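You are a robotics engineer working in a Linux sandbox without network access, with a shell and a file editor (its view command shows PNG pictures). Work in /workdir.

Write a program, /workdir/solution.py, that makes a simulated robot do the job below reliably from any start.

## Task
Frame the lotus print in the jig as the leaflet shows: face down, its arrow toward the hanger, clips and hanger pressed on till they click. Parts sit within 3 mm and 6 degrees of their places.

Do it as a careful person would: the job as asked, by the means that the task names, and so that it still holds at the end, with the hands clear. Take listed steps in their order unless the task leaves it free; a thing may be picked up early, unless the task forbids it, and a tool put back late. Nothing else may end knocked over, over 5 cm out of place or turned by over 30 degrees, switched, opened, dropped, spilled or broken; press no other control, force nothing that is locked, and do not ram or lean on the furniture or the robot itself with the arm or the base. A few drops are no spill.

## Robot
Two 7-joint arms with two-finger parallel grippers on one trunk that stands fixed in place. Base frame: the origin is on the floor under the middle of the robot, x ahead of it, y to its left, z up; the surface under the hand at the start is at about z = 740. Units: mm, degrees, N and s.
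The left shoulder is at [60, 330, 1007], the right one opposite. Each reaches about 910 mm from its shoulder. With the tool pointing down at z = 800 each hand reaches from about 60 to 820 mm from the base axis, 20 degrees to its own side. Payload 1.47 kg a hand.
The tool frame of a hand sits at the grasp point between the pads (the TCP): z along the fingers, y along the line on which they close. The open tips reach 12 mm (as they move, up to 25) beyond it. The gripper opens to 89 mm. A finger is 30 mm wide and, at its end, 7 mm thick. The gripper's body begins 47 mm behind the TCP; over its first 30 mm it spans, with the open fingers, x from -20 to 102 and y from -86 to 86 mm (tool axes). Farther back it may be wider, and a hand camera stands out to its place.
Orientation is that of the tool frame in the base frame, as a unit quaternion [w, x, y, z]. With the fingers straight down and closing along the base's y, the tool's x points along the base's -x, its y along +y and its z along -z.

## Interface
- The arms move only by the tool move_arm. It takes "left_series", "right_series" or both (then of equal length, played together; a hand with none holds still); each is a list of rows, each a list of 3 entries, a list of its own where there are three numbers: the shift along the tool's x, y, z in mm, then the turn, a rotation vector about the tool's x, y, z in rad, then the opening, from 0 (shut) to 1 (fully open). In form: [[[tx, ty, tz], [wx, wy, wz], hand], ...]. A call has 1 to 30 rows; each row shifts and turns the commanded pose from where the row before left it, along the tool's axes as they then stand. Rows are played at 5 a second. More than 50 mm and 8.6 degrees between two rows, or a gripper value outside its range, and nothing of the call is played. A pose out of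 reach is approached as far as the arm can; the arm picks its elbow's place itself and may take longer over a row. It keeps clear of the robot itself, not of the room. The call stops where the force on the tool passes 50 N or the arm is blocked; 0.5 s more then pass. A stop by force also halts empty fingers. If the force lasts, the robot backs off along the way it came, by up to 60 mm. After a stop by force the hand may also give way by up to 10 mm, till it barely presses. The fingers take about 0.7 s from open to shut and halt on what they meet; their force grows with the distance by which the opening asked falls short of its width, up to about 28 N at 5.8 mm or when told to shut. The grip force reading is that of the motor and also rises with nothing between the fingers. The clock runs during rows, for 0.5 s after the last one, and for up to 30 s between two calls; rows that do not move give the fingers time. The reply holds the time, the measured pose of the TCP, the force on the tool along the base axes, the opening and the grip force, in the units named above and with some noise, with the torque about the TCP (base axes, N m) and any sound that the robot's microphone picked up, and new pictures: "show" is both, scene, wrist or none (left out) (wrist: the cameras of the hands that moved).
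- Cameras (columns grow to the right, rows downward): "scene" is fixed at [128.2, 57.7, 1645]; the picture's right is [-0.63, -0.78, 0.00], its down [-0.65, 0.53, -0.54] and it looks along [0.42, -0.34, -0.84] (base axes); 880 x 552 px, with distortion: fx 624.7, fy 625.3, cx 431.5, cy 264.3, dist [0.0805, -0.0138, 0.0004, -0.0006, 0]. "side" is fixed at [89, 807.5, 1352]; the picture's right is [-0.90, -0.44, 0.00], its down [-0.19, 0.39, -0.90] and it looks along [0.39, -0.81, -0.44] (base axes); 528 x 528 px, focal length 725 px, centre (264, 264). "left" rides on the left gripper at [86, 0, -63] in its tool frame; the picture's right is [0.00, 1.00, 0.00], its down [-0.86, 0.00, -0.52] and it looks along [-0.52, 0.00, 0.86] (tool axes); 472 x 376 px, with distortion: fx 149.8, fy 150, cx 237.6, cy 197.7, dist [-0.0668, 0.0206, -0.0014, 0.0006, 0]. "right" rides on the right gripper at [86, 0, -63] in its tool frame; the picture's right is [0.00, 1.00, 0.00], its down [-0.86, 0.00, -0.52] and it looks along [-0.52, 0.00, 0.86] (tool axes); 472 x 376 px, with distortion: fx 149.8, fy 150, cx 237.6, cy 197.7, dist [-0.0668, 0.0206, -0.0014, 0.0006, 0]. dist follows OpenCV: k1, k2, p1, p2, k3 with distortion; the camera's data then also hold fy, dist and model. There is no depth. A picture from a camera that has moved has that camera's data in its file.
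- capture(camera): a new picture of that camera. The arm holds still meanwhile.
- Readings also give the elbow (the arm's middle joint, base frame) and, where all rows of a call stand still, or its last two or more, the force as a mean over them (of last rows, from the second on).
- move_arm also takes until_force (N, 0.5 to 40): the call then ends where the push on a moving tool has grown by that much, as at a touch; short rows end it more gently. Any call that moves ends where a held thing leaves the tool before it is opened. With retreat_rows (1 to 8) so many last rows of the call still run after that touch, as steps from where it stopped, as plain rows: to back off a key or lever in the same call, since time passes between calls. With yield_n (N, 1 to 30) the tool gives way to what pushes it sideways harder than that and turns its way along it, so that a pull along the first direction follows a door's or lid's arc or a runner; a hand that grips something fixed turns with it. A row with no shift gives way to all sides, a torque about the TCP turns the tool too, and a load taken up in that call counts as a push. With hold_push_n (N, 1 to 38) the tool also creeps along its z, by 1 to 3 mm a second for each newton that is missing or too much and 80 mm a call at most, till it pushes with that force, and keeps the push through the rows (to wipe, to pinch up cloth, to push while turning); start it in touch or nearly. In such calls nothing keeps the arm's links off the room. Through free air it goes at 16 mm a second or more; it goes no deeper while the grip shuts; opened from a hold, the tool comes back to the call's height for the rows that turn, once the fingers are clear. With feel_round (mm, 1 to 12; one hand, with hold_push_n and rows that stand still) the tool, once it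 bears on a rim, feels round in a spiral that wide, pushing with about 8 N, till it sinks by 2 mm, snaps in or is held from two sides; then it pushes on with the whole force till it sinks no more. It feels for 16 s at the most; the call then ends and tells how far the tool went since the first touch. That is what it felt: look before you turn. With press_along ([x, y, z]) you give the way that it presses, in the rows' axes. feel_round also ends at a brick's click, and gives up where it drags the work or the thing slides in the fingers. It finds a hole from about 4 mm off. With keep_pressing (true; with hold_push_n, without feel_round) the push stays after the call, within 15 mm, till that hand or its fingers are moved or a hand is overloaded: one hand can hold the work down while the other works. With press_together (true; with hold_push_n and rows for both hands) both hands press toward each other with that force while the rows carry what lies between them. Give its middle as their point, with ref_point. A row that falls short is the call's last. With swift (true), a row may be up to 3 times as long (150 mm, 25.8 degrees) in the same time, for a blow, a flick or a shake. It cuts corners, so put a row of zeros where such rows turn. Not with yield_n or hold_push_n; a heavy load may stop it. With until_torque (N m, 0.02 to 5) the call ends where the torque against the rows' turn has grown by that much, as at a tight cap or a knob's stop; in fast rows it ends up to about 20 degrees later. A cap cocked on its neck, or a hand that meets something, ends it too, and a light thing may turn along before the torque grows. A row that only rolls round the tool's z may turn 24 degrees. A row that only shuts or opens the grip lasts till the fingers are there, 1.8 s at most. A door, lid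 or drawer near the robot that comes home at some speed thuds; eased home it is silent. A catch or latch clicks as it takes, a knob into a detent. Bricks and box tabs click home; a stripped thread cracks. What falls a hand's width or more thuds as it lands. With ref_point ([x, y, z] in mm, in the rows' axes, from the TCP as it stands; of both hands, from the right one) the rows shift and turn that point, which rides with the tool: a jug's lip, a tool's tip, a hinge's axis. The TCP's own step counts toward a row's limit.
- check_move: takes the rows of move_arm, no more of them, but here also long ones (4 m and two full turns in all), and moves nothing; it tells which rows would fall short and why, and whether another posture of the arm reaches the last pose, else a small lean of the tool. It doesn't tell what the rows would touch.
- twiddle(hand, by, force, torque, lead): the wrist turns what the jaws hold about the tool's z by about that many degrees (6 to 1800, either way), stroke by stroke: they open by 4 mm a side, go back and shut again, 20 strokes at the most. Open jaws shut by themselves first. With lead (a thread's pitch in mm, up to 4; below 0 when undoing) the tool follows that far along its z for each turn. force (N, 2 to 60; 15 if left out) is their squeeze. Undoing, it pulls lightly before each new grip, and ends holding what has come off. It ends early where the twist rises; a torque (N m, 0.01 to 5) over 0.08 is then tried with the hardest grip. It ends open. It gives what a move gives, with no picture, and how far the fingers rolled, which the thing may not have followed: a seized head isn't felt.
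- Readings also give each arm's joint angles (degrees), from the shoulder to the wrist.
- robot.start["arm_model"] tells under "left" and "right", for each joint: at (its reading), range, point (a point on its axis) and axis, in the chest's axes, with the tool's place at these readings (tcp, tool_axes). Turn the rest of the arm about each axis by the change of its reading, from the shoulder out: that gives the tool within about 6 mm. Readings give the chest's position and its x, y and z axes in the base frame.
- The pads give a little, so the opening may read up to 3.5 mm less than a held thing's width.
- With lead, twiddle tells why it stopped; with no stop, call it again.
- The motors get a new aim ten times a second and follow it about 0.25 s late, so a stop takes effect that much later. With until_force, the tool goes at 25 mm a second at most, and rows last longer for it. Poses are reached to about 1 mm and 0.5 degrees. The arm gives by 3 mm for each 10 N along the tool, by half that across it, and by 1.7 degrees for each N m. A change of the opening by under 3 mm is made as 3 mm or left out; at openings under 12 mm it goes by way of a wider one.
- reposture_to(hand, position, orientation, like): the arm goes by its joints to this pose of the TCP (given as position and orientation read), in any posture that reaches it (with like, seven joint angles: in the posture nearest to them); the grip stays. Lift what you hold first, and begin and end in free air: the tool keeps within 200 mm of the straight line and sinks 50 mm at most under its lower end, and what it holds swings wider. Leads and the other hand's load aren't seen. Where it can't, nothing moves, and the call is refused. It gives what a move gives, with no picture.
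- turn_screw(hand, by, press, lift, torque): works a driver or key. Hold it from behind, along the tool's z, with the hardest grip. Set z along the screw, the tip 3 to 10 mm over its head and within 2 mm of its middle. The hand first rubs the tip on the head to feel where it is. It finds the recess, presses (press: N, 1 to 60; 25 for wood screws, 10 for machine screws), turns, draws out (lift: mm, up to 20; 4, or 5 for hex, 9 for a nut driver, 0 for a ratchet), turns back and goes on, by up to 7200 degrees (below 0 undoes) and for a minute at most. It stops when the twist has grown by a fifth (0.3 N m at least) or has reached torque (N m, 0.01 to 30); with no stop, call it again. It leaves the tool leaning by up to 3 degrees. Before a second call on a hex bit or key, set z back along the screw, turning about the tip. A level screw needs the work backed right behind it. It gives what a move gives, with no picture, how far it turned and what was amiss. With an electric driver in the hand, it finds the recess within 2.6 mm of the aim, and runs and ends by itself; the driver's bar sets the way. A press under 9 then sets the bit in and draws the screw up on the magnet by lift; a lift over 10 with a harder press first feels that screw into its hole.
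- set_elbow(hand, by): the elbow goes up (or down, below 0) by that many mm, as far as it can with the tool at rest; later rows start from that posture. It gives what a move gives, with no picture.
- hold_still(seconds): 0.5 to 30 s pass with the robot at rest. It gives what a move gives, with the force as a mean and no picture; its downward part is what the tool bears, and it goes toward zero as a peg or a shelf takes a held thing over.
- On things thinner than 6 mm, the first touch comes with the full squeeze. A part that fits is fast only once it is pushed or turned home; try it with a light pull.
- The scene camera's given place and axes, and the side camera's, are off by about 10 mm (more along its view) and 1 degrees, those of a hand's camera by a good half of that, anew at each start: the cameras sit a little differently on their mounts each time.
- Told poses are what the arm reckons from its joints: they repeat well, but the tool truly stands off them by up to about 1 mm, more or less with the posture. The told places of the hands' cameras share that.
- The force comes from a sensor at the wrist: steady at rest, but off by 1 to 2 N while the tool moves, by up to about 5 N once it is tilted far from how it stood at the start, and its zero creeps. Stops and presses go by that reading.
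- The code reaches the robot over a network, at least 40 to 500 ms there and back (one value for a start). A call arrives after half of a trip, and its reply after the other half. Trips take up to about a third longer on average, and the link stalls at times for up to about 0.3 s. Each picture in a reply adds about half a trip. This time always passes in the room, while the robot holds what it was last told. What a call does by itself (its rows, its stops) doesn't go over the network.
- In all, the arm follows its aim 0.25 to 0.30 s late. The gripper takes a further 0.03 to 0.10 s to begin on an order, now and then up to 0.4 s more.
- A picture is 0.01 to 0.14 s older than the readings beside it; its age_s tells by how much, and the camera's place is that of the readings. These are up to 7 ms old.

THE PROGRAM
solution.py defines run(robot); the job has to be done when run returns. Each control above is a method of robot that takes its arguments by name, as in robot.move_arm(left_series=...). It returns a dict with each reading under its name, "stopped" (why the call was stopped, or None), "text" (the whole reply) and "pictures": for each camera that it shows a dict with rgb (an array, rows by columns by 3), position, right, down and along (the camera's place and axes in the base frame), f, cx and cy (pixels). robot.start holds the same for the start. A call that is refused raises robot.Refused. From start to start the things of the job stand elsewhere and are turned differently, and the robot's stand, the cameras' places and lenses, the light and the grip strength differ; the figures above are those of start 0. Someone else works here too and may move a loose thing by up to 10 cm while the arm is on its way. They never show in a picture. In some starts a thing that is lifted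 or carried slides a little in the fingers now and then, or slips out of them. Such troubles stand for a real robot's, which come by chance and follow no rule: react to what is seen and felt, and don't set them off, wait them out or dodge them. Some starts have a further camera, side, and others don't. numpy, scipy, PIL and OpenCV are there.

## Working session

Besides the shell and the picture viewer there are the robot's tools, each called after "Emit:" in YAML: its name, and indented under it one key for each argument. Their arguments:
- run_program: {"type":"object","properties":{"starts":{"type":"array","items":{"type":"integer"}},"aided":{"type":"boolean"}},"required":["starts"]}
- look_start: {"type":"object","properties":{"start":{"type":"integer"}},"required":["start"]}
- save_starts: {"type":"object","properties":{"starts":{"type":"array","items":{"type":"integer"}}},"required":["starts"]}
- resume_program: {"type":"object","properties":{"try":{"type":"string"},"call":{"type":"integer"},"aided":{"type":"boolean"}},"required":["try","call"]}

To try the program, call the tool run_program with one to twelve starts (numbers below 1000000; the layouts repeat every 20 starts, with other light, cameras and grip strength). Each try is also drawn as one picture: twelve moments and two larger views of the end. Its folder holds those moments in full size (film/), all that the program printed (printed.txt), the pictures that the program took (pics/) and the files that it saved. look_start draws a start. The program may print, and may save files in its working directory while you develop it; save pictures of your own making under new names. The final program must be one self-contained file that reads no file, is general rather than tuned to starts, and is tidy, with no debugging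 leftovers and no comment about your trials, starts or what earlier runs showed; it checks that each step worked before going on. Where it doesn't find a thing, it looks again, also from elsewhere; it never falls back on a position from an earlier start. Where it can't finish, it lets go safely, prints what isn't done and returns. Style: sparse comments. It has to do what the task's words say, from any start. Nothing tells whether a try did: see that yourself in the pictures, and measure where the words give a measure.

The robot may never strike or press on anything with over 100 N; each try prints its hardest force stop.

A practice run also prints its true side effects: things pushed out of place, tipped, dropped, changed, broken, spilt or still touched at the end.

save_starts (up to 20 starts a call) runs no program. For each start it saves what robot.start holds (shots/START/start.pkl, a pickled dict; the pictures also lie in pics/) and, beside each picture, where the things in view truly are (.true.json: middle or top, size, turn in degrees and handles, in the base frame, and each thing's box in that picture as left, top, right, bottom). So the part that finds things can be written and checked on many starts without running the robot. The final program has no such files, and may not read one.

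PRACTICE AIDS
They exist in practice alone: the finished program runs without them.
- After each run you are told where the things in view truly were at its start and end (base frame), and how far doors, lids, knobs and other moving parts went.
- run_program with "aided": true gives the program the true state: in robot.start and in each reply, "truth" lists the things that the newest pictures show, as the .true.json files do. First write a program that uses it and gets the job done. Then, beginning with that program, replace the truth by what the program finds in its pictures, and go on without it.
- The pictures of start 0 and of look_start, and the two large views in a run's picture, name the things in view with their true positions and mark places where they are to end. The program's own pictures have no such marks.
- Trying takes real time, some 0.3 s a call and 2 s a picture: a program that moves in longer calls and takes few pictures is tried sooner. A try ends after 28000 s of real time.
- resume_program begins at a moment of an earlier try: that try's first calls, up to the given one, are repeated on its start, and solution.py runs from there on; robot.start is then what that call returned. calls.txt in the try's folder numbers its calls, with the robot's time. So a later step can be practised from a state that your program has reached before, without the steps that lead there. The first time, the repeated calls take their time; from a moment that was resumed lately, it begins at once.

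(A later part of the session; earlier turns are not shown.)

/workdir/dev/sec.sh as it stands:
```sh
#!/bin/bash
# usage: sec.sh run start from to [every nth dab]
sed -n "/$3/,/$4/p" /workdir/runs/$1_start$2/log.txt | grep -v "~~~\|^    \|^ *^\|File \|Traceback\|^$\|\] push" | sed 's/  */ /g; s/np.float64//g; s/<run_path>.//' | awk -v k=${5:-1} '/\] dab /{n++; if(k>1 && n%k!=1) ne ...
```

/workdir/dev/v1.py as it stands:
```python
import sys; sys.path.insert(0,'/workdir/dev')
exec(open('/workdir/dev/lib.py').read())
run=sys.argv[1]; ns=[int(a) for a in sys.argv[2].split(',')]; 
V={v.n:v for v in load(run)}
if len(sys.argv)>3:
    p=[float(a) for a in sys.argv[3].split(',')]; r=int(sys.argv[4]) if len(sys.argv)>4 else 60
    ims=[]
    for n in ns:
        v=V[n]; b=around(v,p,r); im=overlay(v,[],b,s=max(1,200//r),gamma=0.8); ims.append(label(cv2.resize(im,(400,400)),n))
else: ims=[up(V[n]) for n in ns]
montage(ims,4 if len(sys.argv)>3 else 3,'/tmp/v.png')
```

Emit:
run_program:
  starts: [72,78,80,81,83,82,84,86,87,88,89,90]

```text
start 72: the program ran to its end; ended at 1389 s after 577 calls; force stops 0; side effects: none; picture: runs/022_start72/film.png
truly, at the start (base frame, mm): green framing jig middle [508.0, -240.0, 750.0], turned -90.0 degrees; long frame bar middle [518.0, 140.0, 756.0], turned -9.0 degrees; pinned short frame bar middle [507.0, 75.0, 756.0], turned -9.0 degrees; long frame bar middle [544.0, -13.0, 756.0], turned -8.0 degrees; plain short frame bar middle [493.0, -66.0, 754.0], turned 167.0 degrees; clear pane middle [551.0, -545.0, 812.0], turned 89.0 degrees; cream window mount middle [553.0, -425.0, 811.0], turned 89.0 degrees; lotus print middle [551.0, -605.0, 811.0], turned 89.0 degrees; brown backing board middle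 [552.0, -483.0, 811.0], turned 177.0 degrees; red dovetail key middle [534.0, -377.0, 746.0], turned -16.0 degrees; red dovetail key middle [443.0, -454.0, 754.0], turned -147.0 degrees; red dovetail key middle [503.0, -508.0, 754.0], turned -164.0 degrees; red dovetail key middle [377.0, -423.0, 754.0], turned 156.0 degrees; black frame clip middle [362.0, -505.0, 755.0], turned -152.0 degrees; black frame clip middle [402.0, -363.0, 746.0], turned 21.0 degrees; black frame clip middle [422.0, -532.0, 755.0], turned -57.0 degrees
truly, at the end (base frame, mm): green framing jig middle [508.0, -240.0, 750.0], turned -90.0 degrees; long frame bar middle [508.0, -164.0, 762.0], turned -179.0 degrees; pinned short frame bar middle [610.0, -238.0, 762.0], turned 90.0 degrees; long frame bar middle [508.0, -316.0, 762.0], turned 0.0 degrees; plain short frame bar middle [406.0, -241.0, 760.0], turned -90.0 degrees; clear pane middle [507.0, -241.0, 757.0], turned -90.0 degrees; cream window mount middle [507.0, -241.0, 760.0], turned -90.0 degrees; lotus print middle [509.0, -241.0, 762.0], turned -90.0 degrees; brown backing board middle [508.0, -241.0, 765.0], turned -90.0 degrees; red dovetail key middle [404.0, -319.0, 762.0], turned -42.0 degrees; red dovetail key middle [403.0, -162.0, 762.0], turned 43.0 degrees; red dovetail key middle [612.0, -160.0, 762.0], turned -41.0 degrees; red dovetail key middle [612.0, -318.0, 762.0], turned -133.0 degrees; black frame clip middle [463.0, -307.0, 775.0], turned 1.0 degrees; black frame clip middle [553.0, -173.0, 775.0], turned 179.0 degrees; black frame clip middle [553.0, -306.0, 775.0], turned -1.0 degrees
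left bar the long bar slipped out of the fingers
far left key the key slipped out of the fingers
far right clip the clip was missed by the fingers
The print is framed.

start 78: the program ran to its end; ended at 1293 s after 562 calls; force stops 0; side effects: none; picture: runs/022_start78/film.png
truly, at the start (base frame, mm): green framing jig middle [458.0, -240.0, 750.0], turned -90.0 degrees; long frame bar middle [437.0, 125.0, 756.0], turned -1.0 degrees; pinned short frame bar middle [436.0, 59.0, 756.0], turned -1.0 degrees; long frame bar middle [435.0, -7.0, 756.0], turned -1.0 degrees; plain short frame bar middle [434.0, -73.0, 754.0], turned -1.0 degrees; clear pane middle [518.0, -547.0, 812.0], turned 90.0 degrees; cream window mount middle [518.0, -427.0, 811.0], turned 90.0 degrees; lotus print middle [518.0, -607.0, 811.0], turned 90.0 degrees; brown backing board middle [518.0, -485.0, 811.0], turned 173.0 degrees; red dovetail key middle [391.0, -458.0, 754.0], turned 22.0 degrees; red dovetail key middle [290.0, -516.0, 750.0], turned -1.0 degrees; red dovetail key middle [373.0, -367.0, 746.0], turned -4.0 degrees; red dovetail key middle [533.0, -450.0, 754.0], turned 56.0 degrees; black frame clip middle [326.0, -517.0, 755.0], turned 2.0 degrees; black frame clip middle [289.0, -385.0, 747.0], turned -5.0 degrees; black frame clip middle [323.0, -446.0, 755.0], turned -80.0 degrees
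truly, at the end (base frame, mm): green framing jig middle [458.0, -240.0, 750.0], turned -90.0 degrees; long frame bar middle [460.0, -164.0, 762.0], turned -180.0 degrees; pinned short frame bar middle [560.0, -240.0, 762.0], turned 90.0 degrees; long frame bar middle [459.0, -316.0, 762.0], turned 0.0 degrees; plain short frame bar middle [357.0, -240.0, 760.0], turned -90.0 degrees; clear pane middle [458.0, -242.0, 757.0], turned -90.0 degrees; cream window mount middle [457.0, -242.0, 760.0], turned -90.0 degrees; lotus print middle [458.0, -241.0, 762.0], turned -90.0 degrees; brown backing board middle [457.0, -241.0, 765.0], turned -90.0 degrees; red dovetail key middle [563.0, -161.0, 762.0], turned -46.0 degrees; red dovetail key middle [354.0, -319.0, 762.0], turned 138.0 degrees; red dovetail key middle [355.0, -161.0, 762.0], turned -138.0 degrees; red dovetail key middle [563.0, -319.0, 762.0], turned -134.0 degrees; black frame clip middle [504.0, -307.0, 775.0], turned 0.0 degrees; black frame clip middle [414.0, -307.0, 775.0], turned -1.0 degrees; black frame clip middle [415.0, -174.0, 775.0], turned -178.0 degrees
far right key the key was missed by the fingers
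pane the pane slipped out of the fingers
hanger the hanger slipped out of the fingers
The print is framed.

start 80: the program ran to its end; ended at 579 s after 263 calls; force stops 0; side effects: none; picture: runs/022_start80/film.png
truly, at the start (base frame, mm): green framing jig middle [558.0, -240.0, 750.0], turned -90.0 degrees; long frame bar middle [594.0, 140.0, 756.0], turned -2.0 degrees; pinned short frame bar middle [592.0, 74.0, 756.0], turned -2.0 degrees; long frame bar middle [513.0, 6.0, 756.0], turned -1.0 degrees; plain short frame bar middle [589.0, -58.0, 754.0], turned -2.0 degrees; clear pane middle [618.0, -546.0, 812.0], turned 90.0 degrees; cream window mount middle [618.0, -427.0, 811.0], turned 90.0 degrees; lotus print middle [618.0, -606.0, 811.0], turned 90.0 degrees; brown backing board middle [618.0, -485.0, 811.0], turned 174.0 degrees; red dovetail key middle [510.0, -455.0, 754.0], turned 0.0 degrees; red dovetail key middle [516.0, -515.0, 754.0], turned 87.0 degrees; red dovetail key middle [591.0, -460.0, 754.0], turned -160.0 degrees; red dovetail key middle [478.0, -372.0, 749.0], turned -122.0 degrees; black frame clip middle [422.0, -515.0, 755.0], turned 30.0 degrees; black frame clip middle [390.0, -444.0, 747.0], turned -176.0 degrees; black frame clip middle [561.0, -576.0, 755.0], turned -78.0 degrees
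truly, at the end (base frame, mm): green framing jig middle [558.0, -240.0, 750.0], turned -90.0 degrees; long frame bar middle [558.0, -164.0, 762.0], turned -180.0 degrees; pinned short frame bar middle [659.0, -239.0, 762.0], turned 90.0 degrees; long frame bar middle [558.0, -316.0, 762.0], turned 0.0 degrees; plain short frame bar middle [456.0, -240.0, 760.0], turned -90.0 degrees; clear pane middle [557.0, -242.0, 757.0], turned -90.0 degrees; cream window mount middle [557.0, -241.0, 760.0], turned -90.0 degrees; lotus print middle [613.0, -571.0, 811.0], turned -88.0 degrees; brown backing board middle [697.0, -452.0, 811.0], turned -99.0 degrees; red dovetail key middle [662.0, -318.0, 762.0], turned 49.0 degrees; red dovetail key middle [453.0, -319.0, 762.0], turned -45.0 degrees; red dovetail key middle [662.0, -160.0, 762.0], turned 134.0 degrees; red dovetail key middle [454.0, -162.0, 762.0], turned 42.0 degrees; black frame clip middle [415.0, -490.0, 755.0], turned 33.0 degrees; black frame clip middle [382.0, -440.0, 747.0], turned -171.0 degrees; black frame clip middle [555.0, -546.0, 755.0], turned -77.0 degrees
print the print's arrow is not to be seen
print the print's arrow is not to be seen
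print the print's arrow is not to be seen
print the print's arrow is not to be seen
print the print's arrow is not to be seen
print the print's arrow is not to be seen
print the print's arrow is not to be seen
Not done: the print is not in place; the backing is not in place; the near right clip is not in place; the near left clip is not in place; the far right clip is not in place; the far left clip is not in place; the hanger is not in place

start 81: the program ran to its end; ended at 943 s after 444 calls; force stops 0; side effects: none; picture: runs/022_start81/film.png
truly, at the start (base frame, mm): green framing jig middle [508.0, -290.0, 750.0], turned -90.0 degrees; long frame bar middle [506.0, 93.0, 756.0], turned -3.0 degrees; pinned short frame bar middle [502.0, 27.0, 756.0], turned -3.0 degrees; long frame bar middle [498.0, -39.0, 756.0], turned -3.0 degrees; plain short frame bar middle [495.0, -105.0, 754.0], turned -3.0 degrees; clear pane middle [568.0, -597.0, 812.0], turned 90.0 degrees; cream window mount middle [568.0, -477.0, 811.0], turned 90.0 degrees; lotus print middle [568.0, -657.0, 811.0], turned 90.0 degrees; brown backing board middle [568.0, -535.0, 811.0], turned 174.0 degrees; red dovetail key middle [434.0, -566.0, 754.0], turned 43.0 degrees; red dovetail key middle [527.0, -619.0, 754.0], turned -1.0 degrees; red dovetail key middle [373.0, -559.0, 754.0], turned 0.0 degrees; red dovetail key middle [334.0, -534.0, 746.0], turned -109.0 degrees; black frame clip middle [396.0, -431.0, 747.0], turned -90.0 degrees; black frame clip middle [438.0, -475.0, 755.0], turned 126.0 degrees; black frame clip middle [342.0, -647.0, 747.0], turned -172.0 degrees
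truly, at the end (base frame, mm): green framing jig middle [508.0, -290.0, 750.0], turned -90.0 degrees; long frame bar middle [508.0, -215.0, 762.0], turned -180.0 degrees; pinned short frame bar middle [609.0, -291.0, 762.0], turned 90.0 degrees; long frame bar middle [508.0, -367.0, 762.0], turned 0.0 degrees; plain short frame bar middle [406.0, -291.0, 760.0], turned -90.0 degrees; clear pane middle [509.0, -292.0, 757.0], turned -90.0 degrees; cream window mount middle [508.0, -292.0, 760.0], turned -90.0 degrees; lotus print middle [508.0, -292.0, 762.0], turned -90.0 degrees; brown backing board middle [507.0, -292.0, 765.0], turned -90.0 degrees; red dovetail key middle [612.0, -370.0, 762.0], turned -138.0 degrees; red dovetail key middle [612.0, -212.0, 762.0], turned 135.0 degrees; red dovetail key middle [404.0, -213.0, 762.0], turned -137.0 degrees; red dovetail key middle [403.0, -370.0, 762.0], turned 136.0 degrees; black frame clip middle [463.0, -357.0, 775.0], turned -1.0 degrees; black frame clip middle [553.0, -225.0, 775.0], turned -179.0 degrees; black frame clip middle [463.0, -225.0, 775.0], turned 180.0 degrees
pane the pane does not lie flat in the rebate
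The print is framed.

start 83: the program ran to its end; ended at 1068 s after 513 calls; force stops 0; side effects: none; picture: runs/022_start83/film.png
truly, at the start (base frame, mm): green framing jig middle [558.0, -190.0, 750.0], turned -90.0 degrees; long frame bar middle [560.0, 196.0, 756.0], turned 10.0 degrees; pinned short frame bar middle [571.0, 131.0, 756.0], turned 10.0 degrees; long frame bar middle [582.0, 66.0, 756.0], turned 10.0 degrees; plain short frame bar middle [562.0, -5.0, 754.0], turned -171.0 degrees; clear pane middle [589.0, -498.0, 812.0], turned 88.0 degrees; cream window mount middle [594.0, -378.0, 811.0], turned 88.0 degrees; lotus print middle [587.0, -558.0, 811.0], turned 88.0 degrees; brown backing board middle [592.0, -437.0, 811.0], turned 175.0 degrees; red dovetail key middle [418.0, -315.0, 746.0], turned 169.0 degrees; red dovetail key middle [398.0, -520.0, 754.0], turned -87.0 degrees; red dovetail key middle [458.0, -457.0, 754.0], turned -21.0 degrees; red dovetail key middle [573.0, -408.0, 754.0], turned 107.0 degrees; black frame clip middle [446.0, -376.0, 755.0], turned 75.0 degrees; black frame clip middle [507.0, -341.0, 755.0], turned -67.0 degrees; black frame clip middle [463.0, -419.0, 755.0], turned 105.0 degrees
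truly, at the end (base frame, mm): green framing jig middle [558.0, -190.0, 750.0], turned -90.0 degrees; long frame bar middle [557.0, -114.0, 762.0], turned 180.0 degrees; pinned short frame bar middle [658.0, -190.0, 762.0], turned 90.0 degrees; long frame bar middle [557.0, -267.0, 762.0], turned 0.0 degrees; plain short frame bar middle [456.0, -190.0, 760.0], turned -90.0 degrees; clear pane middle [558.0, -192.0, 757.0], turned -90.0 degrees; cream window mount middle [556.0, -192.0, 760.0], turned -90.0 degrees; lotus print middle [557.0, -192.0, 762.0], turned -90.0 degrees; brown backing board middle [558.0, -192.0, 765.0], turned -90.0 degrees; red dovetail key middle [453.0, -269.0, 762.0], turned 134.0 degrees; red dovetail key middle [453.0, -111.0, 762.0], turned -135.0 degrees; red dovetail key middle [661.0, -269.0, 762.0], turned -135.0 degrees; red dovetail key middle [661.0, -111.0, 762.0], turned 137.0 degrees; black frame clip middle [512.0, -257.0, 775.0], turned 0.0 degrees; black frame clip middle [602.0, -124.0, 775.0], turned -177.0 degrees; black frame clip middle [601.0, -257.0, 775.0], turned 1.0 degrees
near bar the plain short bar does not go down into the jig
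far bar the pinned short bar is not where it was
backing the backing slipped out of the fingers
The print is framed.

start 82: the program ran to its end; ended at 719 s after 264 calls; force stops 0; side effects: none; picture: runs/022_start82/film.png
truly, at the start (base frame, mm): green framing jig middle [608.0, -290.0, 750.0], turned -90.0 degrees; long frame bar middle [664.0, 97.0, 756.0], turned -9.0 degrees; pinned short frame bar middle [639.0, 31.0, 756.0], turned 172.0 degrees; long frame bar middle [643.0, -34.0, 756.0], turned -9.0 degrees; plain short frame bar middle [633.0, -99.0, 754.0], turned -9.0 degrees; clear pane middle [668.0, -596.0, 812.0], turned 90.0 degrees; cream window mount middle [668.0, -476.0, 811.0], turned 90.0 degrees; lotus print middle [668.0, -656.0, 811.0], turned 90.0 degrees; brown backing board middle [668.0, -535.0, 811.0], turned 176.0 degrees; red dovetail key middle [538.0, -612.0, 754.0], turned -108.0 degrees; red dovetail key middle [489.0, -607.0, 754.0], turned -28.0 degrees; red dovetail key middle [451.0, -516.0, 754.0], turned -161.0 degrees; red dovetail key middle [512.0, -472.0, 754.0], turned -91.0 degrees; black frame clip middle [552.0, -445.0, 755.0], turned 67.0 degrees; black frame clip middle [529.0, -512.0, 755.0], turned -90.0 degrees; black frame clip middle [441.0, -649.0, 747.0], turned -172.0 degrees
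truly, at the end (base frame, mm): green framing jig middle [608.0, -290.0, 750.0], turned -90.0 degrees; long frame bar middle [608.0, -215.0, 762.0], turned -180.0 degrees; pinned short frame bar middle [709.0, -290.0, 762.0], turned 90.0 degrees; long frame bar middle [608.0, -366.0, 762.0], turned 0.0 degrees; plain short frame bar middle [506.0, -291.0, 760.0], turned -90.0 degrees; clear pane middle [607.0, -292.0, 757.0], turned -90.0 degrees; cream window mount middle [608.0, -288.0, 765.0], turned -89.0 degrees; lotus print middle [668.0, -656.0, 811.0], turned 90.0 degrees; brown backing board middle [756.0, -534.0, 811.0], turned -179.0 degrees; red dovetail key middle [503.0, -369.0, 762.0], turned 137.0 degrees; red dovetail key middle [712.0, -369.0, 762.0], turned 46.0 degrees; red dovetail key middle [712.0, -211.0, 762.0], turned -45.0 degrees; red dovetail key middle [504.0, -212.0, 762.0], turned 42.0 degrees; black frame clip middle [552.0, -444.0, 755.0], turned 67.0 degrees; black frame clip middle [529.0, -512.0, 755.0], turned -90.0 degrees; black frame clip middle [441.0, -649.0, 747.0], turned -172.0 degrees
mount the mount does not lie flat in the rebate
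mount the mount cannot be taken up again
mount the mount cannot be taken up again
mount the mount cannot be taken up again
mount the mount cannot be taken up again
mount the mount cannot be taken up again
mount the mount cannot be taken up again
Not done: the mount is not in place; the print is not in place; the backing is not in place; the near right clip is not in place; the near left clip is not in place; the far right clip is not in place; the far left clip is not in place; the hanger is not in place

start 84: the program ran to its end; ended at 1072 s after 436 calls; force stops 0; side effects: none; picture: runs/022_start84/film.png
truly, at the start (base frame, mm): green framing jig middle [508.0, -190.0, 750.0], turned -90.0 degrees; long frame bar middle [497.0, 191.0, 756.0], turned -8.0 degrees; pinned short frame bar middle [488.0, 126.0, 756.0], turned -8.0 degrees; long frame bar middle [478.0, 60.0, 756.0], turned -8.0 degrees; plain short frame bar middle [469.0, -5.0, 754.0], turned -8.0 degrees; clear pane middle [568.0, -497.0, 812.0], turned 90.0 degrees; cream window mount middle [568.0, -377.0, 811.0], turned 90.0 degrees; lotus print middle [568.0, -557.0, 811.0], turned 90.0 degrees; brown backing board middle [568.0, -435.0, 811.0], turned 175.0 degrees; red dovetail key middle [354.0, -377.0, 754.0], turned 135.0 degrees; red dovetail key middle [371.0, -331.0, 746.0], turned -16.0 degrees; red dovetail key middle [452.0, -331.0, 746.0], turned -175.0 degrees; red dovetail key middle [388.0, -543.0, 754.0], turned 11.0 degrees; black frame clip middle [353.0, -418.0, 755.0], turned -156.0 degrees; black frame clip middle [576.0, -408.0, 755.0], turned 83.0 degrees; black frame clip middle [448.0, -468.0, 755.0], turned -159.0 degrees
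truly, at the end (base frame, mm): green framing jig middle [508.0, -190.0, 750.0], turned -90.0 degrees; long frame bar middle [507.0, -116.0, 762.0], turned 180.0 degrees; pinned short frame bar middle [609.0, -191.0, 762.0], turned 90.0 degrees; long frame bar middle [508.0, -267.0, 762.0], turned 0.0 degrees; plain short frame bar middle [406.0, -191.0, 760.0], turned -90.0 degrees; clear pane middle [507.0, -192.0, 757.0], turned -90.0 degrees; cream window mount middle [506.0, -192.0, 760.0], turned -90.0 degrees; lotus print middle [508.0, -192.0, 762.0], turned -90.0 degrees; brown backing board middle [508.0, -192.0, 765.0], turned -90.0 degrees; red dovetail key middle [611.0, -113.0, 762.0], turned -42.0 degrees; red dovetail key middle [403.0, -113.0, 762.0], turned -135.0 degrees; red dovetail key middle [404.0, -270.0, 762.0], turned 139.0 degrees; red dovetail key middle [612.0, -270.0, 762.0], turned 45.0 degrees; black frame clip middle [553.0, -257.0, 775.0], turned 0.0 degrees; black frame clip middle [552.0, -126.0, 775.0], turned -180.0 degrees; black frame clip middle [462.0, -125.0, 775.0], turned 179.0 degrees
far left clip the clip was missed by the fingers
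The print is framed.

start 86: the program ran to its end; ended at 1033 s after 489 calls; force stops 0; side effects: none; picture: runs/022_start86/film.png
truly, at the start (base frame, mm): green framing jig middle [558.0, -190.0, 750.0], turned -90.0 degrees; long frame bar middle [569.0, 194.0, 756.0], turned -4.0 degrees; pinned short frame bar middle [564.0, 128.0, 756.0], turned -4.0 degrees; long frame bar middle [559.0, 62.0, 756.0], turned -4.0 degrees; plain short frame bar middle [554.0, -4.0, 754.0], turned -4.0 degrees; clear pane middle [618.0, -497.0, 812.0], turned 90.0 degrees; cream window mount middle [618.0, -377.0, 811.0], turned 90.0 degrees; lotus print middle [618.0, -557.0, 811.0], turned 90.0 degrees; brown backing board middle [618.0, -435.0, 811.0], turned 176.0 degrees; red dovetail key middle [451.0, -413.0, 754.0], turned -32.0 degrees; red dovetail key middle [390.0, -361.0, 746.0], turned -85.0 degrees; red dovetail key middle [440.0, -352.0, 754.0], turned -90.0 degrees; red dovetail key middle [554.0, -459.0, 754.0], turned -172.0 degrees; black frame clip middle [403.0, -542.0, 755.0], turned -158.0 degrees; black frame clip middle [485.0, -319.0, 746.0], turned -1.0 degrees; black frame clip middle [501.0, -412.0, 755.0], turned 140.0 degrees
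truly, at the end (base frame, mm): green framing jig middle [558.0, -190.0, 750.0], turned -90.0 degrees; long frame bar middle [557.0, -113.0, 762.0], turned 180.0 degrees; pinned short frame bar middle [659.0, -189.0, 762.0], turned 90.0 degrees; long frame bar middle [557.0, -266.0, 762.0], turned 0.0 degrees; plain short frame bar middle [456.0, -189.0, 760.0], turned -90.0 degrees; clear pane middle [557.0, -191.0, 757.0], turned -90.0 degrees; cream window mount middle [558.0, -191.0, 760.0], turned -90.0 degrees; lotus print middle [556.0, -191.0, 762.0], turned -90.0 degrees; brown backing board middle [557.0, -191.0, 765.0], turned -90.0 degrees; red dovetail key middle [661.0, -268.0, 762.0], turned -135.0 degrees; red dovetail key middle [453.0, -269.0, 762.0], turned -47.0 degrees; red dovetail key middle [453.0, -110.0, 762.0], turned 45.0 degrees; red dovetail key middle [661.0, -110.0, 762.0], turned -45.0 degrees; black frame clip middle [512.0, -123.0, 775.0], turned 179.0 degrees; black frame clip middle [513.0, -257.0, 775.0], turned -1.0 degrees; black frame clip middle [603.0, -123.0, 775.0], turned -179.0 degrees
right bar the long bar slipped out of the fingers
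The print is framed.

start 87: the program ran to its end; ended at 1408 s after 723 calls; force stops 0; side effects: none; picture: runs/022_start87/film.png
truly, at the start (base frame, mm): green framing jig middle [508.0, -190.0, 750.0], turned -90.0 degrees; long frame bar middle [485.0, 188.0, 756.0], turned 8.0 degrees; pinned short frame bar middle [494.0, 123.0, 756.0], turned 8.0 degrees; long frame bar middle [503.0, 57.0, 756.0], turned 8.0 degrees; plain short frame bar middle [534.0, -1.0, 754.0], turned 2.0 degrees; clear pane middle [568.0, -497.0, 812.0], turned 90.0 degrees; cream window mount middle [568.0, -377.0, 811.0], turned 90.0 degrees; lotus print middle [568.0, -557.0, 811.0], turned 90.0 degrees; brown backing board middle [568.0, -435.0, 811.0], turned 178.0 degrees; red dovetail key middle [420.0, -418.0, 754.0], turned 126.0 degrees; red dovetail key middle [334.0, -362.0, 749.0], turned 148.0 degrees; red dovetail key middle [560.0, -405.0, 754.0], turned -79.0 degrees; red dovetail key middle [514.0, -405.0, 754.0], turned -135.0 degrees; black frame clip middle [428.0, -365.0, 755.0], turned -90.0 degrees; black frame clip middle [460.0, -317.0, 746.0], turned -36.0 degrees; black frame clip middle [502.0, -338.0, 755.0], turned -35.0 degrees
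truly, at the end (base frame, mm): green framing jig middle [508.0, -190.0, 750.0], turned -90.0 degrees; long frame bar middle [509.0, -115.0, 762.0], turned 179.0 degrees; pinned short frame bar middle [610.0, -191.0, 762.0], turned 90.0 degrees; long frame bar middle [508.0, -266.0, 762.0], turned 0.0 degrees; plain short frame bar middle [406.0, -190.0, 760.0], turned -90.0 degrees; clear pane middle [509.0, -192.0, 757.0], turned -90.0 degrees; cream window mount middle [507.0, -192.0, 760.0], turned -90.0 degrees; lotus print middle [509.0, -191.0, 762.0], turned -90.0 degrees; brown backing board middle [506.0, -191.0, 765.0], turned -90.0 degrees; red dovetail key middle [403.0, -269.0, 762.0], turned -43.0 degrees; red dovetail key middle [404.0, -111.0, 762.0], turned -138.0 degrees; red dovetail key middle [612.0, -270.0, 762.0], turned -139.0 degrees; red dovetail key middle [613.0, -113.0, 762.0], turned 135.0 degrees; black frame clip middle [553.0, -257.0, 775.0], turned -1.0 degrees; black frame clip middle [464.0, -124.0, 775.0], turned -178.0 degrees; black frame clip middle [554.0, -125.0, 775.0], turned -180.0 degrees
near left key the key does not find its place
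near left key the key does not find its place
The print is framed.

start 88: the program ran to its end; ended at 955 s after 477 calls; force stops 0; side effects: none; picture: runs/022_start88/film.png
truly, at the start (base frame, mm): green framing jig middle [504.0, -335.0, 750.0], turned 83.0 degrees; long frame bar middle [525.0, 46.0, 756.0], turned 4.0 degrees; pinned short frame bar middle [529.0, -20.0, 756.0], turned 4.0 degrees; long frame bar middle [533.0, -86.0, 756.0], turned 4.0 degrees; plain short frame bar middle [538.0, -152.0, 754.0], turned 4.0 degrees; clear pane middle [618.0, -647.0, 812.0], turned 90.0 degrees; cream window mount middle [618.0, -527.0, 811.0], turned 90.0 degrees; lotus print middle [618.0, -707.0, 811.0], turned 90.0 degrees; brown backing board middle [618.0, -585.0, 811.0], turned 177.0 degrees; red dovetail key middle [483.0, -589.0, 754.0], turned -34.0 degrees; red dovetail key middle [533.0, -613.0, 754.0], turned 51.0 degrees; red dovetail key middle [451.0, -629.0, 754.0], turned 178.0 degrees; red dovetail key middle [389.0, -634.0, 750.0], turned 34.0 degrees; black frame clip middle [468.0, -498.0, 755.0], turned 138.0 degrees; black frame clip middle [493.0, -552.0, 755.0], turned 115.0 degrees; black frame clip middle [404.0, -571.0, 755.0], turned 11.0 degrees
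truly, at the end (base frame, mm): green framing jig middle [504.0, -335.0, 750.0], turned 83.0 degrees; long frame bar middle [513.0, -260.0, 762.0], turned 172.0 degrees; pinned short frame bar middle [604.0, -348.0, 762.0], turned 83.0 degrees; long frame bar middle [496.0, -411.0, 762.0], turned -7.0 degrees; plain short frame bar middle [403.0, -322.0, 760.0], turned -97.0 degrees; clear pane middle [504.0, -337.0, 757.0], turned -97.0 degrees; cream window mount middle [502.0, -337.0, 760.0], turned -97.0 degrees; lotus print middle [505.0, -337.0, 762.0], turned -97.0 degrees; brown backing board middle [504.0, -336.0, 765.0], turned -97.0 degrees; red dovetail key middle [598.0, -427.0, 762.0], turned -139.0 degrees; red dovetail key middle [617.0, -271.0, 762.0], turned -52.0 degrees; red dovetail key middle [410.0, -244.0, 762.0], turned -142.0 degrees; red dovetail key middle [391.0, -400.0, 762.0], turned 129.0 degrees; black frame clip middle [452.0, -396.0, 775.0], turned -8.0 degrees; black frame clip middle [557.0, -275.0, 775.0], turned 175.0 degrees; black frame clip middle [467.0, -263.0, 775.0], turned 173.0 degrees
The print is framed.

start 89: the program ran to its end; ended at 1050 s after 518 calls; force stops 0; side effects: none; picture: runs/022_start89/film.png
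truly, at the start (base frame, mm): green framing jig middle [458.0, -290.0, 750.0], turned -90.0 degrees; long frame bar middle [471.0, 78.0, 756.0], turned 5.0 degrees; pinned short frame bar middle [458.0, 1.0, 756.0], turned 6.0 degrees; long frame bar middle [483.0, -53.0, 756.0], turned 5.0 degrees; plain short frame bar middle [489.0, -119.0, 754.0], turned 5.0 degrees; clear pane middle [508.0, -617.0, 812.0], turned 87.0 degrees; cream window mount middle [515.0, -497.0, 811.0], turned 87.0 degrees; lotus print middle [505.0, -677.0, 811.0], turned 87.0 degrees; brown backing board middle [512.0, -556.0, 811.0], turned 172.0 degrees; red dovetail key middle [415.0, -515.0, 754.0], turned -67.0 degrees; red dovetail key middle [393.0, -612.0, 754.0], turned -104.0 degrees; red dovetail key middle [316.0, -569.0, 754.0], turned -3.0 degrees; red dovetail key middle [451.0, -435.0, 746.0], turned 173.0 degrees; black frame clip middle [376.0, -478.0, 755.0], turned -93.0 degrees; black frame clip middle [374.0, -525.0, 755.0], turned -93.0 degrees; black frame clip middle [310.0, -603.0, 755.0], turned -99.0 degrees
truly, at the end (base frame, mm): green framing jig middle [458.0, -290.0, 750.0], turned -90.0 degrees; long frame bar middle [459.0, -213.0, 762.0], turned 180.0 degrees; pinned short frame bar middle [560.0, -289.0, 762.0], turned 90.0 degrees; long frame bar middle [459.0, -366.0, 762.0], turned 0.0 degrees; plain short frame bar middle [356.0, -289.0, 760.0], turned -90.0 degrees; clear pane middle [457.0, -291.0, 757.0], turned -90.0 degrees; cream window mount middle [458.0, -291.0, 760.0], turned -90.0 degrees; lotus print middle [460.0, -291.0, 762.0], turned -90.0 degrees; brown backing board middle [459.0, -291.0, 765.0], turned -90.0 degrees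; red dovetail key middle [562.0, -210.0, 762.0], turned 135.0 degrees; red dovetail key middle [354.0, -369.0, 762.0], turned 136.0 degrees; red dovetail key middle [563.0, -368.0, 762.0], turned -131.0 degrees; red dovetail key middle [354.0, -210.0, 762.0], turned 43.0 degrees; black frame clip middle [504.0, -356.0, 775.0], turned 0.0 degrees; black frame clip middle [414.0, -357.0, 775.0], turned 0.0 degrees; black frame clip middle [413.0, -223.0, 775.0], turned 179.0 degrees
pane the pane slipped out of the fingers
print the print slipped out of the fingers
The print is framed.

start 90: the program ran to its end; ended at 1019 s after 486 calls; force stops 0; side effects: none; picture: runs/022_start90/film.png
truly, at the start (base frame, mm): green framing jig middle [508.0, -190.0, 750.0], turned -90.0 degrees; long frame bar middle [494.0, 182.0, 756.0], turned -6.0 degrees; pinned short frame bar middle [487.0, 117.0, 756.0], turned -6.0 degrees; long frame bar middle [480.0, 51.0, 756.0], turned -6.0 degrees; plain short frame bar middle [472.0, -14.0, 754.0], turned -6.0 degrees; clear pane middle [568.0, -497.0, 812.0], turned 90.0 degrees; cream window mount middle [568.0, -377.0, 811.0], turned 90.0 degrees; lotus print middle [568.0, -557.0, 811.0], turned 90.0 degrees; brown backing board middle [568.0, -435.0, 811.0], turned 175.0 degrees; red dovetail key middle [338.0, -367.0, 746.0], turned -13.0 degrees; red dovetail key middle [406.0, -416.0, 754.0], turned 6.0 degrees; red dovetail key middle [373.0, -459.0, 754.0], turned 0.0 degrees; red dovetail key middle [378.0, -380.0, 754.0], turned 121.0 degrees; black frame clip middle [477.0, -318.0, 746.0], turned -24.0 degrees; black frame clip middle [552.0, -328.0, 746.0], turned -9.0 degrees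; black frame clip middle [378.0, -522.0, 755.0], turned 72.0 degrees
truly, at the end (base frame, mm): green framing jig middle [508.0, -190.0, 750.0], turned -90.0 degrees; long frame bar middle [508.0, -115.0, 762.0], turned -180.0 degrees; pinned short frame bar middle [609.0, -191.0, 762.0], turned 90.0 degrees; long frame bar middle [508.0, -267.0, 762.0], turned 0.0 degrees; plain short frame bar middle [406.0, -190.0, 760.0], turned -90.0 degrees; clear pane middle [508.0, -192.0, 757.0], turned -90.0 degrees; cream window mount middle [507.0, -192.0, 760.0], turned -90.0 degrees; lotus print middle [508.0, -192.0, 762.0], turned -90.0 degrees; brown backing board middle [508.0, -192.0, 765.0], turned -90.0 degrees; red dovetail key middle [612.0, -269.0, 762.0], turned 47.0 degrees; red dovetail key middle [612.0, -112.0, 762.0], turned -44.0 degrees; red dovetail key middle [404.0, -269.0, 762.0], turned -43.0 degrees; red dovetail key middle [404.0, -112.0, 762.0], turned 41.0 degrees; black frame clip middle [463.0, -257.0, 775.0], turned 0.0 degrees; black frame clip middle [463.0, -125.0, 775.0], turned -179.0 degrees; black frame clip middle [553.0, -257.0, 775.0], turned -1.0 degrees
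The print is framed.
```

```bash
cd /workdir; W=200 bash dev/sec.sh 022 80 "CKPT far left key" "real" 6 | head -70; echo; W=220 bash dev/sec.sh 022 82 "CKPT pane" "real" 6 | head -60
```

```text
[c140 p48] CKPT far left key 140
[c143 p50] part key (589.9 -459.4 756.6 y22.2 t16.6) 0.73 -1.3
[c143 p50] part key (590.1 -459.8 756.0 y20.8 t12.6) 0.69 0.53
[c143 p50] make room [32.9 54.97 8.78] 4.36 {'mount': 88, 'backing': 88} ('(3.3 61.0 16.7 y90.0 t180.0)', '(-82.6 61.0 16.7 y90.0 t180.0)', 88.8)
[c145 p51] rack [1.26 0.2 0. ] 0.72 437.0
[c148 p51] take mount 2.0 2.0 [ 0.12 -0.18 0.02] [-0.2 -0.5 0.4]
[c149 p51] slid mount 88 87.8 [-0.5 -0.6 -0.3]
[c153 p52] rack [-0.2 0.43 0. ] 0.81 408.0
[c156 p52] take backing 4.0 4.4 [-0.36 0.39 0.39] [-0.2 -0.3 0.1]
[c157 p52] slid backing 88 88.1 [-0.5 -0.9 -0.7]
[c161 p53] rack [-0.6 -1.35 0. ] 0.83 367.0
[c164 p53] raked 0.04 [ 1.47 -0.41 0.35] [-0.2 -0.2 0.2]
[c167 p55] part key (510.7 -457.4 753.9 y0.5 t0.0) 1.02 0.62
[c167 p55] pinch key (510.7 -457.4 753.9 y0.5 t0.0) (18, 26, True) -90.0 [0. 0. 0.] [ 0. 0. 25.1]
[c169 p56] last look key 1.38 271.89
[c171 p56] take key 18 17.9 [-0.08 -0.26 -0.18] [-0.2 -0.4 -0.2]
[c173 p57] in hand key [-1.82 0.02 -0. 0. -0. -0.05] [0.9]
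[c173 p57] pocket 0.76 33.0
[c173 p57] seat key 0 26 [-0.48 -0.68 -0. ] -0.19
[c175 p57] dab key [-0.1 -0.3] [ 0.39 -0.55 6.53] [-0.2 0.4 0.6] [-0.03, -0.02, 0.01]
[c175 p57] entered key 1 [ 0.39 -0.55 6.53] 11.6 0.99 ((-135.17801023839297), array([ 0., -0., -0.]))
[c179 p57] height far left key 0.2
[c180 p57] CKPT pane 180
[c182 p58] rack [0.66 1.4 0. ] 0.77 348.0
[c185 p58] take pane 3.0 2.9 [-0.5 -0.07 -0.54] [-0.1 -0.3 0.1]
[c186 p58] slid pane -104.0 -104.9 [-0.2 -0.9 -0.7]
[c189 p59] jig [-0. 0.84 0. ] 0.86 136.0
[c191 p59] sheet corner pane [-0.18 0.82 0.87] [0.5 0. 0. ] [0.05, 0.12, -0.02]
[c193 p59] sheet wall True [ 2. -0.29 2.98] [ 1. -0.2 -0.2] [0.13, 0.06, 0.01]
[c195 p59] sheet level True 0.07 [1.72 0.45 2.81] [ 0.1 -0.2 -0.1] [0.08, 0.01, 0.0]
[c197 p59] sheet foot True [-0.07 -0.38 2.1 ] [ 0.5 0.1 -0.1] [0.06, 0.04, 0.0]
[c203 p60] jig [-0.25 -0.66 0. ] 0.93 113.0
[c207 p60] sheet heights pane [1.09 1.38] 0.8 False
[c207 p60] CKPT mount 207
[c209 p61] rack [-1.31 -0.36 0. ] 0.82 379.0
[c212 p61] take mount 2.0 2.0 [ 0.02 -0.69 0.71] [-0.1 -0.2 -0.3]
[c213 p61] slid mount -10 -9.9 [-0.3 0. -0.2]
[c215 p62] jig [0.45 0.48 0. ] 0.91 129.0
[c217 p62] sheet corner mount [0.68 0.42 3.07] [ 0.4 -0.2 0.6] [0.08, 0.07, -0.01]
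[c219 p62] sheet wall True [ 3.87 -0.08 5.49] [ 1.4 -0.6 0. ] [0.12, -0.1, 0.11]
[c221 p62] sheet level True 1.85 [3.24 0.04 5.76] [ 0.1 -0.5 0.3] [0.09, 0.03, -0.01]
[c223 p62] sheet foot True [2.96 9.44 4.95] [0.8 0. 0.2] [-0.02, -0.1, 0.06]
[c229 p63] jig [-0.66 -0.54 0. ] 0.89 113.0
[c233 p63] sheet heights mount [ 0.19 -0.12] 0.8 False
[c233 p63] CKPT print 233
Trouble: the print's arrow is not to be seen
Trouble: the print's arrow is not to be seen
Trouble: the print's arrow is not to be seen
Trouble: the print's arrow is not to be seen
Trouble: the print's arrow is not to be seen
Trouble: the print's arrow is not to be seen
Trouble: the print's arrow is not to be seen
[c263 p85] real 1107.06 ['the print is not in place', 'the backing is not in place', 'the near right clip is not in place', 'the near left clip is not in place', 'the far right clip is not in place', 

[c130 p46] CKPT pane 130
[c131 p47] rack [1.31 0.46 0. ] 0.73 442.0
[c134 p47] take mount 2.0 2.1 [ 0.04 0.48 -0.49] [ 0.1 -0.3 0.1]
[c135 p47] slid mount 88 88.1 [-0.2 -0.2 0. ]
[c139 p48] rack [-0.54 0.31 0. ] 0.78 411.0
[c142 p48] take backing 4.0 4.4 [-0.23 0.37 0.49] [-0.1 -1.1 0.1]
[c143 p48] slid backing 88 88.6 [-0.3 -0.8 -0.9]
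[c147 p49] rack [-0.22 -0.51 0. ] 0.69 337.0
[c150 p49] take pane 3.0 2.9 [ 0.25 -0.15 -0.04] [-0.1 -0.4 -0.1]
[c151 p49] slid pane -103.7 -102.9 [ 0.2 -0.2 -0.6]
[c154 p50] jig [-0.46 0.32 0. ] 0.94 145.0
[c156 p50] sheet corner pane [ 0.89 -0.65 0.77] [0.6 0.3 0.1] [0.03, 0.13, -0.04]
[c158 p50] sheet wall True [ 2.01 -0.11 2.89] [ 1.3 -0.3 -0.7] [0.08, -0.01, 0.06]
[c160 p50] sheet level True 0.11 [1.7 0.73 2.11] [ 0.2 -0.1 -0.8] [0.01, 0.03, -0.02]
[c162 p50] sheet foot True [ 0.49 -1.78 2.23] [ 0.4 0.4 -0.8] [0.08, 0.04, -0.07]
[c168 p51] jig [ 0.58 -0.39 -0. ] 0.91 111.0
[c172 p51] sheet heights pane [0.89 0.79] 0.77 False
[c172 p51] CKPT mount 172
[c174 p52] rack [-0.89 0.6 0. ] 0.82 448.0
[c177 p52] take mount 2.0 2.1 [ 0.05 -0.05 0.4 ] [ 0.1 -0.8 0.1]
[c178 p52] slid mount -10 -9.7 [-0.2 -0.4 -0.1]
[c180 p53] jig [-0.52 0.14 -0. ] 0.91 151.0
[c182 p53] sheet corner mount [ 0.96 -0.06 7.64] [ 0.8 -0.1 -0.3] [0.01, 0.11, -0.06]
[c184 p53] sheet wall True [-1.67 0.65 9.84] [ 1.7 -0.1 -0.2] [0.03, -0.06, 0.06]
[c186 p53] sheet level True 3.24 [-1.64 -0. 9.13] [ 1.8 -0.4 -0.2] [0.05, -0.17, 0.14]
[c188 p53] sheet foot True [-2.02 7.17 10.55] [ 2.2 -0.4 -0.1] [0.03, -0.15, 0.12]
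[c194 p54] jig [ 0.17 -0.3 0. ] 0.93 112.0
[c198 p54] sheet heights mount [8.3 0.29] 0.23 False
Lost: the mount does not lie flat in the rebate
[c202 p57] jig [0.26 0.33 0. ] 0.88 129.0
[c202 p57] sheet fits mount [0.92 0.92 0.92 0.92 0.92] ['(607.9 -284.2 765.3 y1.2 t3.9)', '(607.9 -284.2 765.3 y1.2 t3.9)', '(607.9 -284.2 765.3 y1.2 t4.0)']
[c202 p57] sheet found mount (-0.5 5.6 13.2 y1.2 t4.0) (-58.0 126.3 13.7 y1.1 t86.0) 0
[c202 p57] fallen sheet [-0.54 5.55 6.15] None
[c205 p57] shoved (606.3 -207.9 792.6 y1.2 t180.0) 0.08 [0.23 0.64 1.28] [-0.1 -0.6 0.5]
[c210 p60] jig [ 0.03 -0.19 0. ] 0.93 127.0
[c210 p60] sheet fits mount [0.93 0.93 0.93 0.93 0.93] ['(608.0 -287.0 765.7 y1.2 t3.5)', '(608.0 -287.0 765.7 y1.2 t3.5)', '(608.0 -287.0 765.7 y1.2 t3.5)']
[c210 p60] sheet found mount (-0.5 2.9 13.5 y1.2 t3.5) (-58.0 123.4 14.6 y1.1 t86.5) 0
[c210 p60] fallen sheet [-0.53 2.88 6.54] None
[c213 p60] shoved (606.3 -210.7 792.6 y1.2 t180.0) 0.19 [0.86 0.31 1.29] [-0.1 0.6 2.4]
[c218 p63] jig [ 0.17 -0.07 0. ] 0.91 129.0
[c218 p63] sheet fits mount [0.93 0.93 0.93 0.93 0.93] ['(608.0 -288.4 765.8 y1.1 t3.4)', '(608.0 -288.4 765.8 y1.1 t3.4)', '(608.0 -288.4 765.8 y1.1 t3.4)']
[c218 p63] sheet found mount (-0.7 1.7 13.7 y1.0 t3.4) (-58.1 122.0 14.9 y1.0 t86.6) 0
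[c218 p63] fallen sheet [-0.7 1.61 6.66] None
[c221 p63] shoved (505.4 -252.4 792.9 y-88.9 t180.0) -0.45 [0.22 0.18 0.65] [ 0. -0.5 -0.2]
[c226 p66] jig [-0.23 0.05 0. ] 0.89 130.0
[c226 p66] sheet fits mount [0.93 0.93 0.93 0.93 0.93] ['(607.8 -288.2 765.8 y1.0 t3.4)', '(607.8 -288.2 765.8 y1.0 t3.4)', '(607.8 -288.2 765.8 y1.0 t3.4)']
[c226 p66] sheet found mount (-0.6 1.7 13.6 y1.0 t3.4) (-58.3 122.2 14.9 y0.9 t86.6) 0
[c226 p66] fallen sheet [-0.64 1.69 6.65] None
[c229 p66] shoved (709.3 -264.3 792.8 y91.0 t180.0) -0.18 [ 0.1 -0.15 -0.28] [ 0.4 -0.4 0. ]
[c234 p69] jig [0.25 0.05 0. ] 0.88 127.0
[c234 p69] sheet fits mount [0.94 0.94 0.94 0.94 0.94] ['(607.9 -288.3 765.7 y1.1 t3.5)', '(607.9 -288.3 765.7 y1.1 t3.5)', '(607.9 -288.3 765.7 y1.1 t3.5)']
[c234 p69] sheet found mount (-0.8 1.6 13.6 y1.0 t3.5) (-58.2 122.1 14.7 y1.0 t86.5) 0
[c234 p69] fallen sheet [-0.83 1.58 6.58] None
[c237 p69] shoved (505.6 -268.1 792.9 y-88.9 t180.0) -0.05 [-0.25 -0.22 -0.65] [ 0.1 -0.2 -0.1]
[c242 p72] jig [-0.07 0.03 0. ] 0.91 132.0
[c242 p72] sheet fits mount [0.93 0.93 0.93 0.93 0.93] ['(608.0 -288.4 765.8 y1.0 t3.5)', '(608.0 -288.4 765.7 y1.0 t3.5)', '(608.0 -288.4 765.8 y1.0 t3.4)']
[c242 p72] sheet found mount (-0.7 1.5 13.6 y1.0 t3.5) (-58.2 122.0 14.8 y0.9 t86.6) 0
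[c242 p72] fallen sheet [-0.69 1.47 6.6 ] None
Lost: the mount cannot be taken up again
[c246 p75] jig [-0.27 -0.02 0. ] 0.92 131.0
```

```bash
cd /workdir; grep -A1 "^20[3-6] \|^21[1-4] " runs/022_start82/moves.txt | cut -c1-230; python3 dev/v1.py 022_start82 57,58,59,60,61,62 608,-235,768 60
```

```text
203 move_arm 4 {'swift': True} t 508.6 [606.0, -207.8, 812.6] w 0.0 19.4 F [0.3, -0.2, -0.4] M [0.03, 0.03, 0.0] J [  9  28   4 106  -2  46  13] E [ 240 -298 1242]   7.6s
   ERR 203 2 [-0.32  0.09 -0.02] [0.23 0.23 0.07]
204 move_arm 19 {'until_force': 1.5} t 513.2 [606.4, -207.5, 792.3] w 0.0 19.1 F [0.2, -0.7, -0.1] M [0.11, 0.0, 0.01] J [  9  30   4 106  -3  44  14] E [ 250 -296 1234] STOP stopped in row 19 (right hand): the force on the tool c
205 move_arm 11 {'until_force': 4} t 516.4 [606.9, -223.6, 793.9] w 0.0 19.4 F [-0.1, -0.6, 0.5] M [0.04, -0.04, 0.02] J [  8  29   4 107  -3  43  12] E [ 247 -302 1237] STOP stopped in row 11 (right hand): the force on the tool c
206 move_arm 1 {} t 517.5 [606.8, -220.6, 794.4] w 0.0 19.2 F [0.4, -0.5, 0.1] M [0.05, 0.04, 0.01] J [  8  29   4 107  -3  43  12] E [ 247 -301 1236]   2.4s
   ERR 206 0 [-0.06  1.    0.5 ] [0. 0. 0.]
--
211 move_arm 4 {'swift': True} t 533.6 [605.3, -211.0, 812.5] w 0.0 19.1 F [0.1, -0.2, -0.2] M [0.04, 0.02, 0.01] J [ 11  28   2 106  -1  46  12] E [ 239 -294 1242]   7.6s
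   ERR 211 2 [-1.04 -0.27 -0.11] [-0.23 -0.23 -0.24]
212 move_arm 19 {'until_force': 1.5} t 538.3 [606.6, -210.8, 792.4] w 0.0 19.3 F [0.1, -0.2, 0.4] M [0.04, 0.04, 0.01] J [ 11  30   2 106  -1  44  12] E [ 249 -292 1234] STOP stopped in row 19 (right hand): the force on the tool c
213 move_arm 9 {'until_force': 4} t 541.0 [607.5, -224.2, 793.9] w 0.0 19.2 F [-0.1, 0.6, 2.4] M [0.1, -0.03, 0.01] J [ 10  30   1 107  -1  43  10] E [ 247 -297 1236]   6.6s
   ERR 213 1 [0.86 0.31 1.1 ] [-0.    0.11  0.1 ]
214 move_arm 1 {} t 542.0 [606.8, -224.0, 794.0] w 0.0 19.4 F [0.5, -1.8, 2.5] M [0.02, -0.02, 0.0] J [ 10  29   1 107  -1  43  11] E [ 247 -296 1237]   2.5s
   ERR 214 0 [-0.66 -1.8   0.1 ] [-0.23 -0.12  0.11]
```

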